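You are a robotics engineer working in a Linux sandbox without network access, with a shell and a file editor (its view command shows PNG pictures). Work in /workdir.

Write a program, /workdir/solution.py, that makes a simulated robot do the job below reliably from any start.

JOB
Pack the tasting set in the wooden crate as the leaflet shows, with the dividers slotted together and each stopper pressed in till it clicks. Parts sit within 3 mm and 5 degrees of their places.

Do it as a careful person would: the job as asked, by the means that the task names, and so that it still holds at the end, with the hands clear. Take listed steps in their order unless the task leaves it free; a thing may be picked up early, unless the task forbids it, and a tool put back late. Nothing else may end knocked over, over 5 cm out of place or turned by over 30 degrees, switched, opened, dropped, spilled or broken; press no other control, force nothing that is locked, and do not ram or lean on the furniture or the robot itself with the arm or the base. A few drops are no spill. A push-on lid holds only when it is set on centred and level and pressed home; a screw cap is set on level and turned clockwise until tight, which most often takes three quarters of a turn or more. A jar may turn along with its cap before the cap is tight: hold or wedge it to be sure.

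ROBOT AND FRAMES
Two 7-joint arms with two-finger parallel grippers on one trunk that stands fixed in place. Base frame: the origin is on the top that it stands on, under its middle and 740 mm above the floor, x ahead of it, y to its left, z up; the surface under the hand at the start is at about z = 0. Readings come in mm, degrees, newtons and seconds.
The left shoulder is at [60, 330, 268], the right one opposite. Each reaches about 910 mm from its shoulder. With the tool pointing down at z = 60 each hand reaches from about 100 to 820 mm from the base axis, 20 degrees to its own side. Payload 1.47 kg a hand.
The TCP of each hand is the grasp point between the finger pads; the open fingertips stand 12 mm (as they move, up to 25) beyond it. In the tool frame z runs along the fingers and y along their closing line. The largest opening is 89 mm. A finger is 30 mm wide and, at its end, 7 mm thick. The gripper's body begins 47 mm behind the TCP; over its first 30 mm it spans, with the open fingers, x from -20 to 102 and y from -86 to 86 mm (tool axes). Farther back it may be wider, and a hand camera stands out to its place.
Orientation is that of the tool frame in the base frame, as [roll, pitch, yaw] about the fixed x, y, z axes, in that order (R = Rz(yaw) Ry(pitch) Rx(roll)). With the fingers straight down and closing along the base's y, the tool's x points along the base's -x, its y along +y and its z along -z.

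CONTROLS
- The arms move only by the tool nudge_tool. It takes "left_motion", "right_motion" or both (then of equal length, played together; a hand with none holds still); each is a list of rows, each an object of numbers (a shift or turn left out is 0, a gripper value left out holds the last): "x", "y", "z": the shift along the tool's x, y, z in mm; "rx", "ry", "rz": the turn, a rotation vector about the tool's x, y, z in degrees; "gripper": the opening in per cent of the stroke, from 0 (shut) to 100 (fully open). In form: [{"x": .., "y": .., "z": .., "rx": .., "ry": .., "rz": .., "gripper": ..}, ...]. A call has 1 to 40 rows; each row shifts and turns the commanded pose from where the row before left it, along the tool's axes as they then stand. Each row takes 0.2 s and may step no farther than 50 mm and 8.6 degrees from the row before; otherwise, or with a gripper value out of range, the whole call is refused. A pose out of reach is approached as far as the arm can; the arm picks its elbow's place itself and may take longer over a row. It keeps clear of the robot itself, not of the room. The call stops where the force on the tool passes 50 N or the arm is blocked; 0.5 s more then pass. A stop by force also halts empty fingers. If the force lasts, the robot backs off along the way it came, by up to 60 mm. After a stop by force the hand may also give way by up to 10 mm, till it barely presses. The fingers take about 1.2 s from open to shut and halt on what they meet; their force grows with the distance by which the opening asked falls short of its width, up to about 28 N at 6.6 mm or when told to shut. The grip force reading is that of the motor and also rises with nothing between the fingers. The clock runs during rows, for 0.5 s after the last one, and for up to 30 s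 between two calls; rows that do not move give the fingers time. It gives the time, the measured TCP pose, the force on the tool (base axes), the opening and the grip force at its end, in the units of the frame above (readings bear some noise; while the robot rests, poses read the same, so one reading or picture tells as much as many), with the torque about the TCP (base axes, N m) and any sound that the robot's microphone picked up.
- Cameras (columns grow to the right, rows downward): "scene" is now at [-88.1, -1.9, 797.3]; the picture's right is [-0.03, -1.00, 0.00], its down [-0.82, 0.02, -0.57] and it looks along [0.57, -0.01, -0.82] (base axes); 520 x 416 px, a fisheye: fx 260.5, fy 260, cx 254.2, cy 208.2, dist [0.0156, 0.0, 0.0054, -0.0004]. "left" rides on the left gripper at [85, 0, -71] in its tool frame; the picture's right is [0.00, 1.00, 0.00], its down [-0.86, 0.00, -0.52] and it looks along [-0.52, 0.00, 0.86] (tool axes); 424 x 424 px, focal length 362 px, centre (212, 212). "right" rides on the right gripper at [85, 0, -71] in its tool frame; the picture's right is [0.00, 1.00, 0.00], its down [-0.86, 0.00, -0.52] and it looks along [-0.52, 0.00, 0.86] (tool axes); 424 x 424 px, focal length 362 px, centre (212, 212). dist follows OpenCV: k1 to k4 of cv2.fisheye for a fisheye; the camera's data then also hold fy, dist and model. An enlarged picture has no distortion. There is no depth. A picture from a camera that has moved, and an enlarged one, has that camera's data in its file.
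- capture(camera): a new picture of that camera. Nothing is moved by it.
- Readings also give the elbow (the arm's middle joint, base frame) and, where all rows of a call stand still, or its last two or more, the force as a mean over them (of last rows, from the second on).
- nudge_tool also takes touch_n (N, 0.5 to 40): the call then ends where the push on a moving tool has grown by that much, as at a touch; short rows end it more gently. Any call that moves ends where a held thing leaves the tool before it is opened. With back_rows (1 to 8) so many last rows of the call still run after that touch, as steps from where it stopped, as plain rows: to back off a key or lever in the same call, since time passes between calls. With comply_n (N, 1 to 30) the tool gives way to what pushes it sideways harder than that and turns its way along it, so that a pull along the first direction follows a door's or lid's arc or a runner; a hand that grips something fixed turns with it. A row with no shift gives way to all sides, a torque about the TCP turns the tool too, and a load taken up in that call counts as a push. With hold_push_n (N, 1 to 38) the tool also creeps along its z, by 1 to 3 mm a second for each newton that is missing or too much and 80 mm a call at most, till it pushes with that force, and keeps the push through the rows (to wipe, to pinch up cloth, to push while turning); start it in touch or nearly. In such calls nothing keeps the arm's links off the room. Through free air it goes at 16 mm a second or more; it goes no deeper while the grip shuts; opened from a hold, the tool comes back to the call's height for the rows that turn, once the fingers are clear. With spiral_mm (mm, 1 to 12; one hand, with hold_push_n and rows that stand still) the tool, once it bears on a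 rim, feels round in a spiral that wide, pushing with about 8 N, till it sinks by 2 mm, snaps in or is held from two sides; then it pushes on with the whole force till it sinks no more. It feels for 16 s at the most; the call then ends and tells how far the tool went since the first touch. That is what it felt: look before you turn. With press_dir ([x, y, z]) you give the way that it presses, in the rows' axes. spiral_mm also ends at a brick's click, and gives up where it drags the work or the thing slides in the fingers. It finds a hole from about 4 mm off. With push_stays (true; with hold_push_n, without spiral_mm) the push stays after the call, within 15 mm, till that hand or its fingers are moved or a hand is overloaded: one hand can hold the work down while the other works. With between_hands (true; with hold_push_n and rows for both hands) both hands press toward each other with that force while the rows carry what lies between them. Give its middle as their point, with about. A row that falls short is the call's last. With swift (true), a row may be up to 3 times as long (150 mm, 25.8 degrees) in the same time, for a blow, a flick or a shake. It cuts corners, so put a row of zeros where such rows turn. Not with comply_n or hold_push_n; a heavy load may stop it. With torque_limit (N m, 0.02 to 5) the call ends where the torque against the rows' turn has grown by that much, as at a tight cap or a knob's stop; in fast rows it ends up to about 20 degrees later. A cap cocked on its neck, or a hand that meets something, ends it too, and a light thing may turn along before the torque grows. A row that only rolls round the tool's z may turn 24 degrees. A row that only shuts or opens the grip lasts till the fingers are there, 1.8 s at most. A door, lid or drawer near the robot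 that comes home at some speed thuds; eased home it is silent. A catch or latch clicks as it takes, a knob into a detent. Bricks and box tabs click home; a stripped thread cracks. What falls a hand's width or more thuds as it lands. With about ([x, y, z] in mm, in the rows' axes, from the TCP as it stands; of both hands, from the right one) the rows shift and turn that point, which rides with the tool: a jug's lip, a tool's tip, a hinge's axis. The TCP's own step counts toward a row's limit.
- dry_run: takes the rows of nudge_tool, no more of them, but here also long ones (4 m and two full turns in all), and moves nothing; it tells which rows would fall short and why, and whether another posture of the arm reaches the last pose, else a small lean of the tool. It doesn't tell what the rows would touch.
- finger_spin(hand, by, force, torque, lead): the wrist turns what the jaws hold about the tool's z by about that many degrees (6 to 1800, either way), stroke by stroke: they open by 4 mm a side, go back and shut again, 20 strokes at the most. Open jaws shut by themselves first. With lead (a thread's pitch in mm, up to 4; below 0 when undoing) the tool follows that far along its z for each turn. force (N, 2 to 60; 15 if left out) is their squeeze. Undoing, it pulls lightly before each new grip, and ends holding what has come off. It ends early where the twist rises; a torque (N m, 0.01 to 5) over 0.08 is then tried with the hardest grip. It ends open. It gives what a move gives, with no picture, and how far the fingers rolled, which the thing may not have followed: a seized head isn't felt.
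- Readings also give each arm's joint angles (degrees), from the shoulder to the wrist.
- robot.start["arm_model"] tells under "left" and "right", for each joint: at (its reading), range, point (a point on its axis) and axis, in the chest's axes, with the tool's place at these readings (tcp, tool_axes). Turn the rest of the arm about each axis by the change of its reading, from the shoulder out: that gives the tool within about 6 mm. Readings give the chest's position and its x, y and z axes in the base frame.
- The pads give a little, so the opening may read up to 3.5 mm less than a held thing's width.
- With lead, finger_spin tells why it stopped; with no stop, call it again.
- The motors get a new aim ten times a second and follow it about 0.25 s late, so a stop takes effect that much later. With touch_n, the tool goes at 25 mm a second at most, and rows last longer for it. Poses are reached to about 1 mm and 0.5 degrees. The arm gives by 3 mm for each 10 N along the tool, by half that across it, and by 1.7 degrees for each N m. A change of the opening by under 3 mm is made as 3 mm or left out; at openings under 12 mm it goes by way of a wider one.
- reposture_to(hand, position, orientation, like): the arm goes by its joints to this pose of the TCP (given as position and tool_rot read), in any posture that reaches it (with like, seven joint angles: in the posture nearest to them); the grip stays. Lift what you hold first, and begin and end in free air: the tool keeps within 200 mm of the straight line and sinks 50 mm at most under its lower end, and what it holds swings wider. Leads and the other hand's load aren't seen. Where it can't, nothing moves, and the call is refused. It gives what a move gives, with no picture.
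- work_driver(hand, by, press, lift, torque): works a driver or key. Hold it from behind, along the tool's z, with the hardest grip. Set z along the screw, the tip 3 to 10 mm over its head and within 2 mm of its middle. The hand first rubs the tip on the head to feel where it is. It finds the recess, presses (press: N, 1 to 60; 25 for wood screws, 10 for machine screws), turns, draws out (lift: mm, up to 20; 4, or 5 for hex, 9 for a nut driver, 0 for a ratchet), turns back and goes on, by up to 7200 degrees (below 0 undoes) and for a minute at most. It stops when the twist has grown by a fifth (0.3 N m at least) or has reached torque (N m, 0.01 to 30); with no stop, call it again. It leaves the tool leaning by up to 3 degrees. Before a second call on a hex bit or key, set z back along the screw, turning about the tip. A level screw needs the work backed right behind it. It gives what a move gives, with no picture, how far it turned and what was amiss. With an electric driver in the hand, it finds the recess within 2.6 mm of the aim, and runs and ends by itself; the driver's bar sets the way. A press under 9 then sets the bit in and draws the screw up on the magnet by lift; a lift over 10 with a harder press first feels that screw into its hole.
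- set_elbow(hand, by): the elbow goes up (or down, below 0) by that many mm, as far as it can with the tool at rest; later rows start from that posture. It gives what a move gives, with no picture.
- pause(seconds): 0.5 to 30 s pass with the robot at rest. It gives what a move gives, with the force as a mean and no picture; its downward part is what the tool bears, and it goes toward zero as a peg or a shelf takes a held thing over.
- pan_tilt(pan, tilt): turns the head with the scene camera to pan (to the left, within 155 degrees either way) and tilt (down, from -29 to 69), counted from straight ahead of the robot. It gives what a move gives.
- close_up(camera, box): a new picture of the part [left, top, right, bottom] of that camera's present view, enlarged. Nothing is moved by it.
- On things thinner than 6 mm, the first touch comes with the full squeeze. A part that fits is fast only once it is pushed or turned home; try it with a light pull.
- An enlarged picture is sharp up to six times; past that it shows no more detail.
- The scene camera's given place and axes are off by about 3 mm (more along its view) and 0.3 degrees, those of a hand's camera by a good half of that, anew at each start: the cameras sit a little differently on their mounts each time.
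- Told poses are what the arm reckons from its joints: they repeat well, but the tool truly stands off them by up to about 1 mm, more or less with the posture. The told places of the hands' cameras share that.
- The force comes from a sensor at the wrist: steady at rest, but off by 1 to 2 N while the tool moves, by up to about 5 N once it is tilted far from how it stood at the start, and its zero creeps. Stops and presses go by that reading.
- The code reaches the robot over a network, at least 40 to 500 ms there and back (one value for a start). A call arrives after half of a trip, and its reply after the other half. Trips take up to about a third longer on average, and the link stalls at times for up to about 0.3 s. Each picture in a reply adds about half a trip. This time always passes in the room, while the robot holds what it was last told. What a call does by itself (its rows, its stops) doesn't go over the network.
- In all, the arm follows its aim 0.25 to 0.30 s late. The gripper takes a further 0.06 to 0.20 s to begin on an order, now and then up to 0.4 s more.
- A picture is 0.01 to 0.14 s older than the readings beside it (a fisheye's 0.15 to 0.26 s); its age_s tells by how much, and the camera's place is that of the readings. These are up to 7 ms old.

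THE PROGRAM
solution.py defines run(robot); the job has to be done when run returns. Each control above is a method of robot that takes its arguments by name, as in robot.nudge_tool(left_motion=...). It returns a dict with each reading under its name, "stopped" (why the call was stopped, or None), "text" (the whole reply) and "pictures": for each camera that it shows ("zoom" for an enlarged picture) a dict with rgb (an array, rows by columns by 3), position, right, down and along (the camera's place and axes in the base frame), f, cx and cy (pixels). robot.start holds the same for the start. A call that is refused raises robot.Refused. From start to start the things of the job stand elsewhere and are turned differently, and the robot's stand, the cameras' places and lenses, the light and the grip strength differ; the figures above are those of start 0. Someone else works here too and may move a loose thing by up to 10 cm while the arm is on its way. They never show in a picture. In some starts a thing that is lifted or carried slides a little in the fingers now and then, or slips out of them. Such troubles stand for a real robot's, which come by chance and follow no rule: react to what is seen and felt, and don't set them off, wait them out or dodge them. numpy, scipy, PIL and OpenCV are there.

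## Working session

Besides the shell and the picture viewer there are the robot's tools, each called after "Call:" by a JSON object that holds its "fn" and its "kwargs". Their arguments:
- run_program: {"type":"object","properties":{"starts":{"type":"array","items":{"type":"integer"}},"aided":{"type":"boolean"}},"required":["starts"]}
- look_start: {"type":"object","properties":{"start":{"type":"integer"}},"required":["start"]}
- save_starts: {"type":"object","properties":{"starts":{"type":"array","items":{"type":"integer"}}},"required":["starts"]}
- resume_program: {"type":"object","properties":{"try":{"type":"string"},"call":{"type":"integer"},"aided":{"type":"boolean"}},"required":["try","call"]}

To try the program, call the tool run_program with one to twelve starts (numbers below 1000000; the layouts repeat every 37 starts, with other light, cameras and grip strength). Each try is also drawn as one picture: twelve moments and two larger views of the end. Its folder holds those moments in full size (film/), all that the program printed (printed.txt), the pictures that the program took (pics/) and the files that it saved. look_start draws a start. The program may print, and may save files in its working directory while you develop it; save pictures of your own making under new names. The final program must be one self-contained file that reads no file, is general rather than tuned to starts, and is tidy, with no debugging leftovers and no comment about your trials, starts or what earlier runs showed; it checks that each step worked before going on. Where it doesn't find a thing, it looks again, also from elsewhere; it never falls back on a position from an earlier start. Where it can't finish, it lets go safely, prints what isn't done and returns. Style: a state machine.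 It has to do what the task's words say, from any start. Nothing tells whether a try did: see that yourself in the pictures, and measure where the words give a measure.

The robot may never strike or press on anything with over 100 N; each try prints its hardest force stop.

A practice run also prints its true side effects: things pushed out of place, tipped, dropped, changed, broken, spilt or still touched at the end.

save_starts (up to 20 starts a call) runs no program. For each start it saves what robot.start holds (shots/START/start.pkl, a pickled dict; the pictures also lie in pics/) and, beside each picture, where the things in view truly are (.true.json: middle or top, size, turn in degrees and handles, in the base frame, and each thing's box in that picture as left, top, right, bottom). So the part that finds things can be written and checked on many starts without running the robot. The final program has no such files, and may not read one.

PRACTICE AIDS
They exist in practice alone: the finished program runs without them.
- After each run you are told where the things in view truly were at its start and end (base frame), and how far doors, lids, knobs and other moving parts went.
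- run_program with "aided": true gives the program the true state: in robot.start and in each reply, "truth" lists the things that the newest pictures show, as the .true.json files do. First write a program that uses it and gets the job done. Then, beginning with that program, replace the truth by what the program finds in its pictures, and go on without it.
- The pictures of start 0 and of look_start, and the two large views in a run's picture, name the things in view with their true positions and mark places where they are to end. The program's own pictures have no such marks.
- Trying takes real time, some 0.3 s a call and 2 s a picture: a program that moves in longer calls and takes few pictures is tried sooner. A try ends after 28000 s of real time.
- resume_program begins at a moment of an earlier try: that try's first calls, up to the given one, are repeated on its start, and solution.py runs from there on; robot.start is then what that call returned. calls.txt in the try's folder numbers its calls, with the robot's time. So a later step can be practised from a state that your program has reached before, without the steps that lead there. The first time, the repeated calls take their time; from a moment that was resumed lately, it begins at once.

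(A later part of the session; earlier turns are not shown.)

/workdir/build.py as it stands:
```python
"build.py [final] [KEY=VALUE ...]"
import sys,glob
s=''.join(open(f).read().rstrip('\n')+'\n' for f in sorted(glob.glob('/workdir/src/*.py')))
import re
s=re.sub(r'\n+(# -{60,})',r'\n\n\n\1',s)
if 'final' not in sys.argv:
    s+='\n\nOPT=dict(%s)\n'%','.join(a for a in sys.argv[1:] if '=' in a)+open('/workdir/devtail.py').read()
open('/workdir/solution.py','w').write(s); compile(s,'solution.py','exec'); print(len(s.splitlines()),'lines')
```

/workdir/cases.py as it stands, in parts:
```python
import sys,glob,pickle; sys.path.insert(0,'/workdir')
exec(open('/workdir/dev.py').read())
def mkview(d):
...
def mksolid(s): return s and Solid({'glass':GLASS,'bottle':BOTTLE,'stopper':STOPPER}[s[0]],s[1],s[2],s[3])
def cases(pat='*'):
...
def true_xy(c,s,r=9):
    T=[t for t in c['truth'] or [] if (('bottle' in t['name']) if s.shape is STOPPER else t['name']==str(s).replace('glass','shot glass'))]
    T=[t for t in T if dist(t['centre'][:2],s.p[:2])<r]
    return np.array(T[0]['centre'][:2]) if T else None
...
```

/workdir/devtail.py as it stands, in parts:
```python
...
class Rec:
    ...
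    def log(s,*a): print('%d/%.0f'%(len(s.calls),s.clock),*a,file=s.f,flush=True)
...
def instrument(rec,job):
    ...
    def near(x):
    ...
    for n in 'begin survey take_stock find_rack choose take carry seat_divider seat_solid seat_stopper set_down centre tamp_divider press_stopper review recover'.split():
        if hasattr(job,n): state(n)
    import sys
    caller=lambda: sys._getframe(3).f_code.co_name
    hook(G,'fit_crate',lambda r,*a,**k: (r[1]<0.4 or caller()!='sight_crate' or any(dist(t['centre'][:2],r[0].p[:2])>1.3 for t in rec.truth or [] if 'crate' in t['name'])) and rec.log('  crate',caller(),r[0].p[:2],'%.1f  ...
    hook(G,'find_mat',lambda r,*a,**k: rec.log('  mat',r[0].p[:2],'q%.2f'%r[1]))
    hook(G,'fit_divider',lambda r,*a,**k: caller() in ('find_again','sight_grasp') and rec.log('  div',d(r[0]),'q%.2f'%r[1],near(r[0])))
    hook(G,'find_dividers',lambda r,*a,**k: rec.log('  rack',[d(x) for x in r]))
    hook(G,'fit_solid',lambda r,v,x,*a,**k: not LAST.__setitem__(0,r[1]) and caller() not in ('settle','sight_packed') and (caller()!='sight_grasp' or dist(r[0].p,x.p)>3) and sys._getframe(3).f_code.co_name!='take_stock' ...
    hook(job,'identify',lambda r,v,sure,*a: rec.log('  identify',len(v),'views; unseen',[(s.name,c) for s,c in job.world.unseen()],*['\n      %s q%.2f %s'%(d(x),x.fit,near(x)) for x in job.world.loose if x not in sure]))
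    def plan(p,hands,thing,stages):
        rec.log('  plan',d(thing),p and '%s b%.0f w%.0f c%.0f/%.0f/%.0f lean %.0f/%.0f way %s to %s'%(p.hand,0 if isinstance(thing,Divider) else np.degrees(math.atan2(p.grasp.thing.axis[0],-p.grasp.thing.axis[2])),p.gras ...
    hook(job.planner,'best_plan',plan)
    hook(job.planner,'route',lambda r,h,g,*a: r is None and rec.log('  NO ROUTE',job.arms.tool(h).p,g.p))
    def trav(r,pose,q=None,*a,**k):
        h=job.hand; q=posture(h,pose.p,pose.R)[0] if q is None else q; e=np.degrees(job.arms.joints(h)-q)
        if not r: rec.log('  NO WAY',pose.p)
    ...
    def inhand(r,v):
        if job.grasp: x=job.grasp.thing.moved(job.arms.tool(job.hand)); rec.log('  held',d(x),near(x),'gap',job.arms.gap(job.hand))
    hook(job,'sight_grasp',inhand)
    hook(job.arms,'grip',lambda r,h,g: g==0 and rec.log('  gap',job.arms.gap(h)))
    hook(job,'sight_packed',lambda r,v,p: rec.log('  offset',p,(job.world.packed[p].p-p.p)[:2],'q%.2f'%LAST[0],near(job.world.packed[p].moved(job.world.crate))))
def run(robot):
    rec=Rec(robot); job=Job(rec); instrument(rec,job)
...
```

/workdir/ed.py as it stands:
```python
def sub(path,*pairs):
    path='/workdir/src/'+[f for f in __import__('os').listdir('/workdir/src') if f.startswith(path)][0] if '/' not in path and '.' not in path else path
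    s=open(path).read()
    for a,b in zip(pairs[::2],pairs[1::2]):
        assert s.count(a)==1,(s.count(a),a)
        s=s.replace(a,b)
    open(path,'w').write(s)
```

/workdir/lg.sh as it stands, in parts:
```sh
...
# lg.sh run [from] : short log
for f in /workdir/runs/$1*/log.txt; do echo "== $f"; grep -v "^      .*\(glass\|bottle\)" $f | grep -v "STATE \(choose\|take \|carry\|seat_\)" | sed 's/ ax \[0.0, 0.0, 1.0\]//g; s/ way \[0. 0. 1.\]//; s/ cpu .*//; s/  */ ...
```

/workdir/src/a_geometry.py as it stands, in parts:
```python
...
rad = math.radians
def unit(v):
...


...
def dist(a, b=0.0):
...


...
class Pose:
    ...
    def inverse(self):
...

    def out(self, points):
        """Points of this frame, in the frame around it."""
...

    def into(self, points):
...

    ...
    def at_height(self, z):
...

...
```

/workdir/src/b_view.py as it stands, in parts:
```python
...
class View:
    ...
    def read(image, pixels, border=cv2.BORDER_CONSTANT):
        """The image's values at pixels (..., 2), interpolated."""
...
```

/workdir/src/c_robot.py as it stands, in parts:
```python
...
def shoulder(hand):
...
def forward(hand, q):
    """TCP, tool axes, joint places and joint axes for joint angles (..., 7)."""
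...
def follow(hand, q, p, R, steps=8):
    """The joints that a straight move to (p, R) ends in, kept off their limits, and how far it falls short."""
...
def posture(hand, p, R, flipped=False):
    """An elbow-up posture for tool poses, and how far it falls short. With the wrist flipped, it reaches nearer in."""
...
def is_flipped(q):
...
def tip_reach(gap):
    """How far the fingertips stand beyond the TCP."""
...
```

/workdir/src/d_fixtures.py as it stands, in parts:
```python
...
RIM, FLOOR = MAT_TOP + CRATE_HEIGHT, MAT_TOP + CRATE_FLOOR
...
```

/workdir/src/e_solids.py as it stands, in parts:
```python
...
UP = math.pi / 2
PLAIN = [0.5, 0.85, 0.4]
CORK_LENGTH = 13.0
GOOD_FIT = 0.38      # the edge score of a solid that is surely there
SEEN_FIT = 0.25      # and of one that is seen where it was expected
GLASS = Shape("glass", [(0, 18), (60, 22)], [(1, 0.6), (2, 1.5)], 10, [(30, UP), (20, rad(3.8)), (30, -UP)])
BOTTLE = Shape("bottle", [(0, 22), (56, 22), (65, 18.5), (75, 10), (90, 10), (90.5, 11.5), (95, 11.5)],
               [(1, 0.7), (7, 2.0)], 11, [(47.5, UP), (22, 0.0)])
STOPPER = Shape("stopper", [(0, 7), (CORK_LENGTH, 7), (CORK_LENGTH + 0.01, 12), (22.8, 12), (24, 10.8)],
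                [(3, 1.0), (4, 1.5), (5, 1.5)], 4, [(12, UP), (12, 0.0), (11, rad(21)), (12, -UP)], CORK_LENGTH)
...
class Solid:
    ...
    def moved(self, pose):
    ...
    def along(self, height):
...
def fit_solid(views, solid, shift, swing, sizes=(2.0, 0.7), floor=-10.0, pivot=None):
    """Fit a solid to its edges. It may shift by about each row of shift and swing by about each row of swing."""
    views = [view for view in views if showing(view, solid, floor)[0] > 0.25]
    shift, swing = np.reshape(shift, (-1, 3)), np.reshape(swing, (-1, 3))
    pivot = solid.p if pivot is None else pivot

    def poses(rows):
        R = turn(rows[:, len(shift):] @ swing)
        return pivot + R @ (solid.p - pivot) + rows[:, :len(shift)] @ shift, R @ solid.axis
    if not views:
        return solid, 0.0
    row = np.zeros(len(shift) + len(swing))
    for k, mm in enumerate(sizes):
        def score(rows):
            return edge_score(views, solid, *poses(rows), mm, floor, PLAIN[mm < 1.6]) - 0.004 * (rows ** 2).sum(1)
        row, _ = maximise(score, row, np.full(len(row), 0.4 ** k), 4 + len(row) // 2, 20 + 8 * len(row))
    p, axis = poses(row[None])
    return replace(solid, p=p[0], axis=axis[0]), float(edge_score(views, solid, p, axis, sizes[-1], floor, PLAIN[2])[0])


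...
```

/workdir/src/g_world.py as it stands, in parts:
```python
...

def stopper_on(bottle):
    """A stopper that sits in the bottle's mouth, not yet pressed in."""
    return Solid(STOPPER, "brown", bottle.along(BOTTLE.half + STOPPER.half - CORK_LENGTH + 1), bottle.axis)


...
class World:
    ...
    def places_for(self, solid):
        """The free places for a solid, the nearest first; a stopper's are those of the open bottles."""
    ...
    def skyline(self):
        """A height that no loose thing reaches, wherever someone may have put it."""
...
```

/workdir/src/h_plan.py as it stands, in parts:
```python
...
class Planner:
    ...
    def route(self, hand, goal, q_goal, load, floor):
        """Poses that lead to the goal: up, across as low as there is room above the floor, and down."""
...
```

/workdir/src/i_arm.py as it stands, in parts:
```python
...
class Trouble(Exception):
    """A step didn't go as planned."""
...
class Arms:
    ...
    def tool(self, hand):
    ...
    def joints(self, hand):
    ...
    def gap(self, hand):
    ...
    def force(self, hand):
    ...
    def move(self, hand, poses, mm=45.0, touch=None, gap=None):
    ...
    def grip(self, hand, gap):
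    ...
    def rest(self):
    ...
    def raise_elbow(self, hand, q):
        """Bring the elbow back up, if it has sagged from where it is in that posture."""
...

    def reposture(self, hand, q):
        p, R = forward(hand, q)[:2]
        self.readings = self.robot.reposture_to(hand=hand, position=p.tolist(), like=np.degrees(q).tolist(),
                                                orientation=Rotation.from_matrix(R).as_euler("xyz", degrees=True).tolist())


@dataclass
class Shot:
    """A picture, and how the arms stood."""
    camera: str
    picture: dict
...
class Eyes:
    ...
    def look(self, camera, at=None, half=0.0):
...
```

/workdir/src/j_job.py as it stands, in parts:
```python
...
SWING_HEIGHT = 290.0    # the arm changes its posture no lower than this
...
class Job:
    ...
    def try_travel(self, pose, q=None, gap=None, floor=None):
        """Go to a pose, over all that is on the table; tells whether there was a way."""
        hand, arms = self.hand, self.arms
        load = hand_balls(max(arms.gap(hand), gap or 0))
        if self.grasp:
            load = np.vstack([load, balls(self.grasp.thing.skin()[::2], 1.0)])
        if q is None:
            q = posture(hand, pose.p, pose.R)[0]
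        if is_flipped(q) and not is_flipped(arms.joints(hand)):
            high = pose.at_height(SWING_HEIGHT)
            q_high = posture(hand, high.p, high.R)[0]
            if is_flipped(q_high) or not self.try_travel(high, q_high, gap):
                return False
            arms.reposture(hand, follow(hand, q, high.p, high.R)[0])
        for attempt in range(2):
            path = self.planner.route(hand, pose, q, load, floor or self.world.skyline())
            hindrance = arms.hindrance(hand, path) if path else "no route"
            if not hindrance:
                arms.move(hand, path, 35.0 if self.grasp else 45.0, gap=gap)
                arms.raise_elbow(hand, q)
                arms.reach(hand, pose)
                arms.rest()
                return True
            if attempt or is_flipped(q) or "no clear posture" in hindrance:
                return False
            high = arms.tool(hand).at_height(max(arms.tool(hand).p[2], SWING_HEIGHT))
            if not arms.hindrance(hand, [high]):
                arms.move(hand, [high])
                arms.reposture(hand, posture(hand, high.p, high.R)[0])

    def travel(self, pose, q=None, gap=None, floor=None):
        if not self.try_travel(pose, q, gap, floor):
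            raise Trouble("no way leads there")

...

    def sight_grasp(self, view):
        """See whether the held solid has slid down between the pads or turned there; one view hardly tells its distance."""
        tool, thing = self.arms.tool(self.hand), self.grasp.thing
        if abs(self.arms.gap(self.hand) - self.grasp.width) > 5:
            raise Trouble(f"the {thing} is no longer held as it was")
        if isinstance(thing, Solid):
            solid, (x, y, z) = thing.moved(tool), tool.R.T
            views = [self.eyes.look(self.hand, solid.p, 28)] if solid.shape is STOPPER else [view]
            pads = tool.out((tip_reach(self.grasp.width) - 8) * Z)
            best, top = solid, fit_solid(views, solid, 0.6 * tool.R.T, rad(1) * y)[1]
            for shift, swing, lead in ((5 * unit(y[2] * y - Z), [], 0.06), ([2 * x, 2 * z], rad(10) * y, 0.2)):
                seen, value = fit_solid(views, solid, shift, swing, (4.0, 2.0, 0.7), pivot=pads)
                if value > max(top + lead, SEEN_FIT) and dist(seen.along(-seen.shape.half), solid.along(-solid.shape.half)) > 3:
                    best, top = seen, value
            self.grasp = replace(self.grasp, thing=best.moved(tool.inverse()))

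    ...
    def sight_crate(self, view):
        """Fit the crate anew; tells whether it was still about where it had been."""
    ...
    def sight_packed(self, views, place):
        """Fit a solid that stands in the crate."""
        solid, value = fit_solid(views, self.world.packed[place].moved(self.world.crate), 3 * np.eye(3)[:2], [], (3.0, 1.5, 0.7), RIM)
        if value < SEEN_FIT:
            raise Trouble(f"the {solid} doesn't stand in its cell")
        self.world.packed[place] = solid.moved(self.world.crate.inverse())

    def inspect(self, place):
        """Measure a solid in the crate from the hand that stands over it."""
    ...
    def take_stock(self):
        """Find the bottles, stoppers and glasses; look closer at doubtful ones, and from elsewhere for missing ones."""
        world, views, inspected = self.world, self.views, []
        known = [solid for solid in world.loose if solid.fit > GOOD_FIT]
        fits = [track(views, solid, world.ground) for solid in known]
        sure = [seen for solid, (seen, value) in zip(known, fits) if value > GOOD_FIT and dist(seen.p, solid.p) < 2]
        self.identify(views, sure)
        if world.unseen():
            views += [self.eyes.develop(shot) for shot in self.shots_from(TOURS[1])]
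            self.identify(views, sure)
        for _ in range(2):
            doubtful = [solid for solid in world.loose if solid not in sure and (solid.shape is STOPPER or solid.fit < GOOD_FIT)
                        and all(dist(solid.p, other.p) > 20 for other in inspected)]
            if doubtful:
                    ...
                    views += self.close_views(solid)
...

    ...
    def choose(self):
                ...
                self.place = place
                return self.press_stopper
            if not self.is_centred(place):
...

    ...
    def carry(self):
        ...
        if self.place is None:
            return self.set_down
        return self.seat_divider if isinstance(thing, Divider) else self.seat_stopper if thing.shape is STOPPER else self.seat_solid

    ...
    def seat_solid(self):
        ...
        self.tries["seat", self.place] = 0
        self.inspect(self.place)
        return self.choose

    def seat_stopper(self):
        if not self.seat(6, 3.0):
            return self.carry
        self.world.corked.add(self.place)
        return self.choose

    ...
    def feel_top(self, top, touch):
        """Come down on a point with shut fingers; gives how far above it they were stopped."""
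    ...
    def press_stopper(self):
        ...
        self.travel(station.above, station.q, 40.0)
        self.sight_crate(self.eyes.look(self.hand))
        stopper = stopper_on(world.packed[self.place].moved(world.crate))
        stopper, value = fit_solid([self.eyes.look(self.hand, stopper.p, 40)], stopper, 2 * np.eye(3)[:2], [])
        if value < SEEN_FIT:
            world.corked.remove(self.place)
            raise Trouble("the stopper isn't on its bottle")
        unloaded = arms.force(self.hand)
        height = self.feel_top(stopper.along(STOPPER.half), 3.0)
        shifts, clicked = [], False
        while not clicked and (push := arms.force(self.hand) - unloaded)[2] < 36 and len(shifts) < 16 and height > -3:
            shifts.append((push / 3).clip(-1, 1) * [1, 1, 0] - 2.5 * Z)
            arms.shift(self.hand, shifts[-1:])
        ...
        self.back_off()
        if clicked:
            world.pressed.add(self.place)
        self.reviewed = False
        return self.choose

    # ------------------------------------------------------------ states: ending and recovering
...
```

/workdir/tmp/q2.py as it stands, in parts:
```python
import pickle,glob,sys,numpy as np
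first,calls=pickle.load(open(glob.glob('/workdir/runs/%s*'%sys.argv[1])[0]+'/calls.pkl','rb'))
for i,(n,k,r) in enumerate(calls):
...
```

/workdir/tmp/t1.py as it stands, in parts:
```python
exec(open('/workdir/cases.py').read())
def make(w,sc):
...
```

```bash
cd /workdir; cat > tmp/e3.py <<'EOF'
import sys; sys.path.insert(0,'/workdir')
from ed import sub
sub('e','''PLAIN = [0.5, 0.85, 0.4]
''','','''GOOD_FIT = 0.38 ''','''GOOD_FIT = 0.45 ''','''SEEN_FIT = 0.25 ''','''SEEN_FIT = 0.34 ''',
'PLAIN[mm < 1.6]','0.85 if mm < 1.6 else 0.5','PLAIN[2]','0.4')
sub('g','''def stopper_on(bottle):
    """A stopper that sits in the bottle's mouth, not yet pressed in."""
    return Solid(STOPPER, "brown", bottle.along(BOTTLE.half + STOPPER.half - CORK_LENGTH + 1), bottle.axis)
''','''def stopper_on(bottle, pressed=False):
    """A stopper in the bottle's mouth; it stands a little proud till it is pressed in."""
    return Solid(STOPPER, "brown", bottle.along(BOTTLE.half + STOPPER.half - CORK_LENGTH + (not pressed)), bottle.axis)
''')
s=open('/workdir/src/j_job.py').read()
a=s.index('        if is_flipped(q) and not is_flipped(arms.joints(hand)):'); b=s.index('    def travel(self')
s=s[:a]+'''        if is_flipped(q) != is_flipped(arms.joints(hand)) and not self.flip_wrist(q, gap):
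            return False
        for attempt in range(2):
            path = self.planner.route(hand, pose, q, load, floor or self.world.skyline())
            hindrance = arms.hindrance(hand, path) if path else "no route"
            if not hindrance:
                arms.move(hand, path, 35.0 if self.grasp else 45.0, gap=gap)
                arms.raise_elbow(hand, q)
                arms.reach(hand, pose)
                arms.rest()
                return True
            if attempt or is_flipped(q) or "no clear posture" in hindrance:
                return False
            high = arms.tool(hand).at_height(max(arms.tool(hand).p[2], SWING_HEIGHT))
            if not arms.hindrance(hand, [high]):
                arms.move(hand, [high])
                arms.reposture(hand, posture(hand, high.p, high.R)[0])

    def flip_wrist(self, q, gap):
        """Flip the wrist, or flip it back, as that posture has it: high up, and well away from the shoulder."""
        hand = self.hand
        flipped = q if is_flipped(q) else self.arms.joints(hand)
        p, R = forward(hand, flipped)[:2]
        outward = unit((p - shoulder(hand)) * [1, 1, 0])
        for reach, rise in ((300, 0), (360, 50), (250, 0), (300, 100)):
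            high = Pose(shoulder(hand) + reach * outward, R).at_height(SWING_HEIGHT + rise)
            (first, short), (second, also_short) = posture(hand, high.p, R), follow(hand, flipped, high.p, R)
            if max(short, also_short) < 1 and is_flipped(second) and not is_flipped(first):
                first, second = (first, second) if is_flipped(q) else (second, first)
                if self.try_travel(high, first, gap) and self.arms.reposture(hand, second):
                    return True
        return False

'''+s[b:]
open('/workdir/src/j_job.py','w').write(s)
sub('i','''    def reposture(self, hand, q):
        p, R = forward(hand, q)[:2]
        self.readings = self.robot.reposture_to(hand=hand, position=p.tolist(), like=np.degrees(q).tolist(),
                                                orientation=Rotation.from_matrix(R).as_euler("xyz", degrees=True).tolist())
''','''    def reposture(self, hand, q):
        """Go to a posture by the joints; tells whether the robot found a way."""
        p, R = forward(hand, q)[:2]
        try:
            self.readings = self.robot.reposture_to(hand=hand, position=p.tolist(), like=np.degrees(q).tolist(),
                                                    orientation=Rotation.from_matrix(R).as_euler("xyz", degrees=True).tolist())
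        except self.robot.Refused:
            return False
        return is_flipped(self.joints(hand)) == is_flipped(q)
''')
sub('j','''        """Fit a solid that stands in the crate."""
        solid, value = fit_solid(views, self.world.packed[place].moved(self.world.crate), 3 * np.eye(3)[:2], [], (3.0, 1.5, 0.7), RIM)
        if value < SEEN_FIT:
            raise Trouble(f"the {solid} doesn't stand in its cell")
        self.world.packed[place] = solid.moved(self.world.crate.inverse())
''','''        """Fit a solid that stands in the crate; a stopper shows where its bottle is."""
        world = self.world
        solid = world.packed[place].moved(world.crate)
        shown = stopper_on(solid, place in world.pressed) if place in world.corked else solid
        seen, value = fit_solid(views, shown, 3 * np.eye(3)[:2], [], (3.0, 1.5, 0.7), RIM)
        if value > SEEN_FIT and dist(world.crate.into(seen.p)[:2], place.p[:2]) < 12:
            world.packed[place] = replace(solid, p=solid.p + seen.p - shown.p).moved(world.crate.inverse())
        elif place not in world.corked:
            del world.packed[place]
            raise Trouble(f"the {solid} doesn't stand in its cell")
''',
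'''        self.sight_crate(self.eyes.look(self.hand))
        stopper = stopper_on(world.packed[self.place].moved(world.crate))
        stopper, value = fit_solid([self.eyes.look(self.hand, stopper.p, 40)], stopper, 2 * np.eye(3)[:2], [])
        if value < SEEN_FIT:
            world.corked.remove(self.place)
            raise Trouble("the stopper isn't on its bottle")
        unloaded = arms.force(self.hand)
        height = self.feel_top(stopper.along(STOPPER.half), 3.0)
        shifts, clicked = [], False
        while not clicked and (push := arms.force(self.hand) - unloaded)[2] < 36 and len(shifts) < 16 and height > -3:
''','''        self.inspect(self.place)
        stopper, unloaded = stopper_on(world.packed[self.place].moved(world.crate)), arms.force(self.hand)
        if self.feel_top(stopper.along(STOPPER.half), 3.0) < -4:
            world.corked.remove(self.place)
            raise Trouble("the stopper isn't on its bottle")
        shifts, clicked = [], False
        while not clicked and (push := arms.force(self.hand) - unloaded)[2] < 36 and len(shifts) < 16:
''',
'''        if clicked:
            world.pressed.add(self.place)
        self.reviewed = False
''','''        if clicked:
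            world.pressed.add(self.place)
        self.arms.grip(self.hand, 40.0)
        self.inspect(self.place)
''',
'''        world, views, inspected = self.world, self.views, []
''','''        world, views, inspected = self.world, self.views, []
        for place in world.places_for(Solid(STOPPER, "brown", Z, Z)):      # a stopper may have slipped into a bottle
            stopper, value = fit_solid(views, stopper_on(world.packed[place].moved(world.crate)), np.eye(3)[:2], [])
            if value > GOOD_FIT and self.tries["press", place] < 2:
                world.corked.add(place)
''')
EOF
python3 tmp/e3.py; cat > tmp/t2.py <<'EOF'
exec(open('/workdir/cases.py').read())
for c in cases():
    if c['by']!='sight_grasp': continue
    solid=mksolid(c['solid']); V=[mkview(v) for v in c['views']]; tool=Pose(*c['tool']); x,y,z=tool.R.T
    pads=tool.out((tip_reach(24 if solid.shape is not GLASS else 44)-8)*Z)
    T=[t for t in c['truth'] if t['name']==str(solid).replace('glass','shot glass') and dist(t['centre'],solid.p)<15]
    b,top=fit_solid(V,solid,0.6*tool.R.T,rad(1)*y); o='%s %d %s nom q%.2f'%(c['run'][-1],c['i'],solid,top)
    if T: o+=' true %s'%((T[0]['centre']-solid.p)@tool.R)
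    for shift,swing in ((5*unit(y[2]*y-Z),[]),([2*x,2*z],rad(10)*y)):
        s,v=fit_solid(V,solid,shift,swing,(4.,2.,.7),pivot=pads); o+=' | %s %.0f q%+.2f'%(((s.p-solid.p)@tool.R)[[0,2]],np.degrees(math.acos(min(1,s.axis@solid.axis))),v-top)
    print(o.replace('  ',' '))
EOF
python3 tmp/t2.py
```

```text
0 805 orange bottle nom q0.52 true [ 0.6 -0.4 -0.1] | [-0.9 -3.2] 0 q-0.01 | [-2.6 -0.1] 2 q+0.01
0 812 orange bottle nom q0.43 true [-0. -0.3 -1. ] | [0.1 0.5] 0 q-0.03 | [-2.2 3.7] 2 q+0.00
0 836 blue bottle nom q0.47 true [-0.2 0.1 -0.1] | [0. 0.6] 0 q-0.08 | [-3.6 4.3] 1 q+0.02
0 843 blue bottle nom q0.54 true [ 0.5 -0.2 -0.5] | [-0.  0.6] 0 q-0.04 | [-3.4 4.4] 2 q-0.00
0 868 green bottle nom q0.58 true [ 0.  0. -0.3] | [-0. 1.] 0 q-0.13 | [-4.2 4.8] 1 q+0.02
0 875 green bottle nom q0.49 true [-0.1 -0.5 -0.5] | [-0. 1.] 0 q-0.05 | [-3.6 4.5] 2 q+0.00
0 903 stopper nom q0.60 | [-0.  0.7] 0 q+0.00 | [-2.4 2.7] 7 q+0.03
0 909 stopper nom q0.62 | [-0.  0.6] 0 q-0.01 | [-2.1 2.4] 6 q+0.02
0 955 stopper nom q0.54 | [0. 1.] 0 q-0.00 | [-2.6 3.2] 7 q+0.04
0 962 stopper nom q0.63 | [-0.  0.9] 0 q+0.00 | [-2.6 3. ] 6 q+0.02
0 978 stopper nom q0.63 | [0. 0.8] 0 q+0.00 | [-0.8 1.5] 2 q+0.01
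0 991 stopper nom q0.62 | [0. 0.9] 0 q+0.00 | [-1.  1.5] 3 q+0.01
0 1007 stopper nom q0.62 | [0. 0.8] 0 q+0.00 | [-1.  1.6] 3 q+0.01
1 347 orange bottle nom q0.51 true [0.5 0.2 0.1] | [-1. -3.7] 0 q-0.01 | [-3.1 0.4] 2 q+0.01
1 353 orange bottle nom q0.42 true [-0.6 -0.9 0.1] | [0.2 0.9] 0 q-0.01 | [-1.7 2.7] 3 q+0.02
1 377 blue bottle nom q0.52 true [-0.4 -0.7 0.1] | [ 0. -0.1] 0 q-0.12 | [-3.5 3. ] 1 q+0.01
1 384 blue bottle nom q0.55 true [-1.3 -0.3 0.1] | [-0. -0.1] 0 q-0.06 | [5.8 0.8] 15 q-0.14
1 407 green bottle nom q0.54 true [-1.4 -0.7 0.2] | [ 0. -0.] 0 q-0.13 | [6.2 2.3] 14 q-0.25
1 414 green bottle nom q0.48 true [-0.5 -0.8 -0.4] | [0. 0.1] 0 q-0.04 | [13.3 -1.2] 26 q-0.17
1 442 stopper nom q0.69 | [-0. -0.3] 0 q-0.00 | [-2.1 1.4] 5 q-0.01
1 448 stopper nom q0.54 | [-0. -0.6] 0 q-0.02 | [-2.2 1.3] 6 q-0.01
1 553 stopper nom q0.56 | [-0. -1.] 0 q+0.00 | [-3.4 2. ] 6 q-0.01
1 560 stopper nom q0.46 | [ 0. -1.2] 0 q+0.02 | [-3.5 1.9] 7 q+0.01
1 592 stopper nom q0.53 | [-0.  0.1] 0 q-0.01 | [-1.7 1.2] 8 q-0.01
1 599 stopper nom q0.41 | [0. 0.1] 0 q-0.01 | [-1.  0.7] 7 q+0.01
1 625 stopper nom q0.64 | [ 0. -0.5] 0 q-0.01 | [-3. 2.] 10 q-0.02
1 633 stopper nom q0.65 | [-0. -0.5] 0 q-0.00 | [-3.1 2.2] 6 q-0.01
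1 659 stopper nom q0.64 | [ 0. -0.6] 0 q-0.01 | [-2.1 1.1] 6 q+0.01
1 666 stopper nom q0.65 | [ 0. -0.7] 0 q+0.00 | [-2.2 1.1] 6 q-0.00
1 691 stopper nom q0.64 | [ 0. -0.8] 0 q-0.01 | [-2.9 1.8] 6 q-0.01
1 698 stopper nom q0.61 | [0. 1.9] 0 q-0.00 | [-1.6 3. ] 6 q+0.03
1 722 stopper nom q0.63 | [ 0. -0.7] 0 q-0.01 | [-3.2 2. ] 6 q+0.00
1 730 stopper nom q0.65 | [-0. -0.7] 0 q-0.01 | [-2.9 1.7] 6 q-0.01
2 355 blue bottle nom q0.65 true [-0.5 0.5 0.3] | [-0.1 -0.4] 0 q-0.07 | [-3.8 3.6] 2 q+0.03
2 361 blue bottle nom q0.53 true [-0.7 0.1 -0.2] | [-0.2 -0.6] 0 q-0.03 | [-4.1 3.7] 3 q+0.05
2 384 green bottle nom q0.59 true [-0.7 -0.1 0.2] | [ 0. -0.5] 0 q-0.11 | [-4.3 3.4] 1 q+0.04
2 389 green bottle nom q0.53 true [-1.2 -0.2 -0.4] | [-0.  0.2] 0 q-0.05 | [6.8 0.8] 17 q-0.08
2 417 orange bottle nom q0.58 true [1.5 0.7 1. ] | [-2.9 5. ] 0 q+0.01 | [-2.2 4.5] 0 q+0.01
2 424 orange bottle nom q0.32 true [ 1.6 -0.6 1.2] | [-1.5 2.7] 0 q+0.06 | [8.2 6.1] 14 q+0.08
2 447 stopper nom q0.61 | [0. 1.2] 0 q-0.01 | [-1.3 2.2] 2 q-0.01
2 453 stopper nom q0.62 | [0. 1.2] 0 q-0.04 | [-2.2 2.5] 6 q-0.00
2 496 stopper nom q0.50 | [0.1 0.4] 0 q-0.01 | [-2.4 2.9] 3 q+0.02
2 503 stopper nom q0.63 | [0.1 0.5] 0 q-0.01 | [-2.4 2.9] 3 q+0.00
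2 697 stopper nom q0.64 | [-0.1 -0.6] 0 q+0.00 | [-3.3 2.2] 7 q+0.01
2 704 stopper nom q0.43 | [-0.2 -0.8] 0 q-0.02 | [-3.2 1.9] 9 q+0.01
2 751 green glass nom q0.58 true [-0.7 -0.2 -0.2] | [-0.  0.1] 0 q-0.05 | [-6.  2.7] 14 q-0.12
2 756 green glass nom q0.59 true [ 0.1 -0.4 -0.2] | [-0.  0.2] 0 q-0.02 | [-6.4 2.1] 16 q-0.11
2 779 orange glass nom q0.63 true [-0.4 -0.1 0.6] | [-0.  0.6] 0 q-0.03 | [-1.5 1.5] 2 q+0.01
2 785 orange glass nom q0.49 true [ 0.1 0.1 -0.3] | [-0. 1.] 0 q-0.02 | [-6.9 3.8] 14 q-0.03
2 822 blue glass nom q0.63 true [-0.4 -0.1 -0.1] | [-0. -0.6] 0 q-0.06 | [-7.3 2.5] 15 q-0.13
2 829 blue glass nom q0.62 true [-1.  0.4 0.2] | [0. 0.] 0 q-0.02 | [-4.  2.6] 4 q-0.03
2 856 green glass nom q0.67 true [ 0. -0.4 -0.5] | [0. 0.3] 0 q-0.03 | [-1.8 1.5] 4 q-0.02
2 862 green glass nom q0.59 true [ 0.3 -0.1 -0.5] | [-0.  0.4] 0 q-0.01 | [-7.7 2.7] 18 q-0.11
2 885 orange glass nom q0.59 | [0. 0.3] 0 q-0.04 | [-5.9 2.4] 14 q-0.11
2 892 orange glass nom q0.47 | [0. 0.7] 0 q+0.01 | [-4.6 1.3] 17 q-0.04
2 924 orange glass nom q0.61 | [0. 0.5] 0 q-0.02 | [-1.6 1.7] 2 q+0.01
2 930 orange glass nom q0.56 | [-0.  0.4] 0 q-0.01 | [-7.1 2.3] 17 q-0.06
2 962 green glass nom q0.00 true [ 1.1 0.3 -1. ] | [0. 0.] 0 q+0.00 | [0. 0.] 0 q+0.00
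2 969 green glass nom q0.62 true [ 1.  0.5 -0.8] | [0.1 0.1] 0 q-0.02 | [-6.  3.9] 3 q+0.00
2 992 blue glass nom q0.60 true [-0.3 0.6 -0.1] | [0. 0.2] 0 q-0.02 | [-8.8 4. ] 15 q-0.06
2 997 blue glass nom q0.64 true [-0.5 0.3 -0.5] | [-0.  0.3] 0 q-0.01 | [-8.8 4.4] 14 q-0.11
2 1020 green glass nom q0.63 true [-0.8 0.5 0.1] | [-0.  0.8] 0 q-0.02 | [-1.7 2. ] 3 q+0.01
2 1025 green glass nom q0.61 true [-0.6 0.3 0.4] | [-0.  0.8] 0 q-0.01 | [-2.2 2.5] 2 q+0.03
2 1047 blue glass nom q0.63 true [0.5 0.5 0. ] | [3.3 7.5] 0 q-0.40 | [-2.7 3.2] 5 q-0.12
2 1053 blue glass nom q0.67 true [ 0.8 -0.1 -0.1] | [ 0.4 -0.2] 0 q-0.15 | [-0.2 1.1] 3 q-0.01
2 1128 blue glass nom q0.64 true [ 1.1 0.2 -0.7] | [0.1 0.4] 0 q-0.02 | [-1.8 3.9] 8 q-0.03
2 1133 blue glass nom q0.63 true [ 1.2 -0.2 -0.2] | [ 0. -0.] 0 q-0.04 | [-1.  1.5] 0 q+0.01
2 1152 blue glass nom q0.64 true [-1.  0.1 -0.4] | [0. 0.3] 0 q-0.02 | [-5.2 2.7] 10 q-0.06
2 1159 blue glass nom q0.66 true [-0.4 -0.5 -0.8] | [-0.  0.2] 0 q-0.02 | [-2.6 2.2] 2 q+0.00
4 346 green bottle nom q0.61 true [-1. -0.4 0.5] | [ 0. -0.3] 0 q-0.06 | [-4.5 4.3] 2 q+0.02
4 351 green bottle nom q0.64 true [-0.8 -0.1 -0.3] | [ 0. -0.3] 0 q-0.03 | [-4.1 4. ] 2 q+0.02
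4 375 blue bottle nom q0.61 true [-0.9 0.2 -0.4] | [0. 0.] 0 q-0.05 | [-3.9 3.3] 1 q+0.03
4 381 blue bottle nom q0.69 true [-0.3 0.  0.7] | [-0. 0.] 0 q-0.02 | [-2.9 2.7] 1 q+0.01
```

```bash
cd /workdir; sed -i 's/-Z), \[\], 0.06)/XX/; s/(5 \* unit(y\[2\] \* y - Z), \[\], 0.06), (\[2 \* x, 2 \* z\], rad(10) \* y, 0.2)/(5 * unit(y[2] * y - Z), [], 0.1), ([2 * x, 2 * z], rad(10) * y, 0.15)/' src/j_job.py; grep -n "0.15)):" src/j_job.py; python3 - <<'EOF'
s=open('/workdir/devtail.py').read()
s=s.replace("and (caller()!='sight_grasp' or dist(r[0].p,x.p)>3)","and caller()!='sight_grasp'")
s=s.replace("        if job.grasp: x=job.grasp.thing.moved(job.arms.tool(job.hand)); rec.log('  held',d(x),near(x),'gap',job.arms.gap(job.hand))",
"""        if job.grasp:
            x=job.grasp.thing.moved(job.arms.tool(job.hand)); ch=dist(job.grasp.thing.p,job.plan.grasp.thing.p)
            c=[t for t in rec.truth or [] if t['name']==str(x).replace('glass','shot glass')]; p=x.p+(22.5*Z if isinstance(x,Divider) else 0)
            e=min([dist(t['centre'],p) for t in c]+[99])
            if ch>2.5 or 2.5<e<25: rec.log('  HELD',d(x),'changed %.1f'%ch,near(x),'gap',job.arms.gap(job.hand))""")
open('/workdir/devtail.py','w').write(s)
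EOF
cat > sm.py <<'EOF'
"sm.py run: summary of each start: troubles, final offsets"
import sys,glob,pickle,re,numpy as np
for d in sorted(glob.glob('/workdir/runs/%s*'%sys.argv[1]),key=lambda d:int(d.split('start')[1])):
    L=open(d+'/log.txt').read().split('\n'); print('==',d[14:],L[-2][:40], {k:sum(('STATE '+k+' ') in l for l in L) for k in('survey','take','carry','centre','set_down','press_stopper')})
    last=None
    for l in L:
        m=re.search(r'lower ([-\d.]+)',l)
        if re.search('TROUBLE|REFUSED|HELD|Traceback|Error|NO WAY|heard: (?!snap)|plan .* None$',l) or (m and float(m.group(1))>12.5):
            t=re.sub(r' +',' ',l).replace(' ax [0.0, 0.0, 1.0]','')[:int(sys.argv[2]) if len(sys.argv)>2 else 130]
            if t.split(' ',1)[1]!=last: print('  ',t)
            last=t.split(' ',1)[1]
EOF
python3 build.py most=8
```

```text
234:            for shift, swing, lead in ((5 * unit(y[2] * y - Z), [], 0.1), ([2 * x, 2 * z], rad(10) * y, 0.15)):
2311 lines
```

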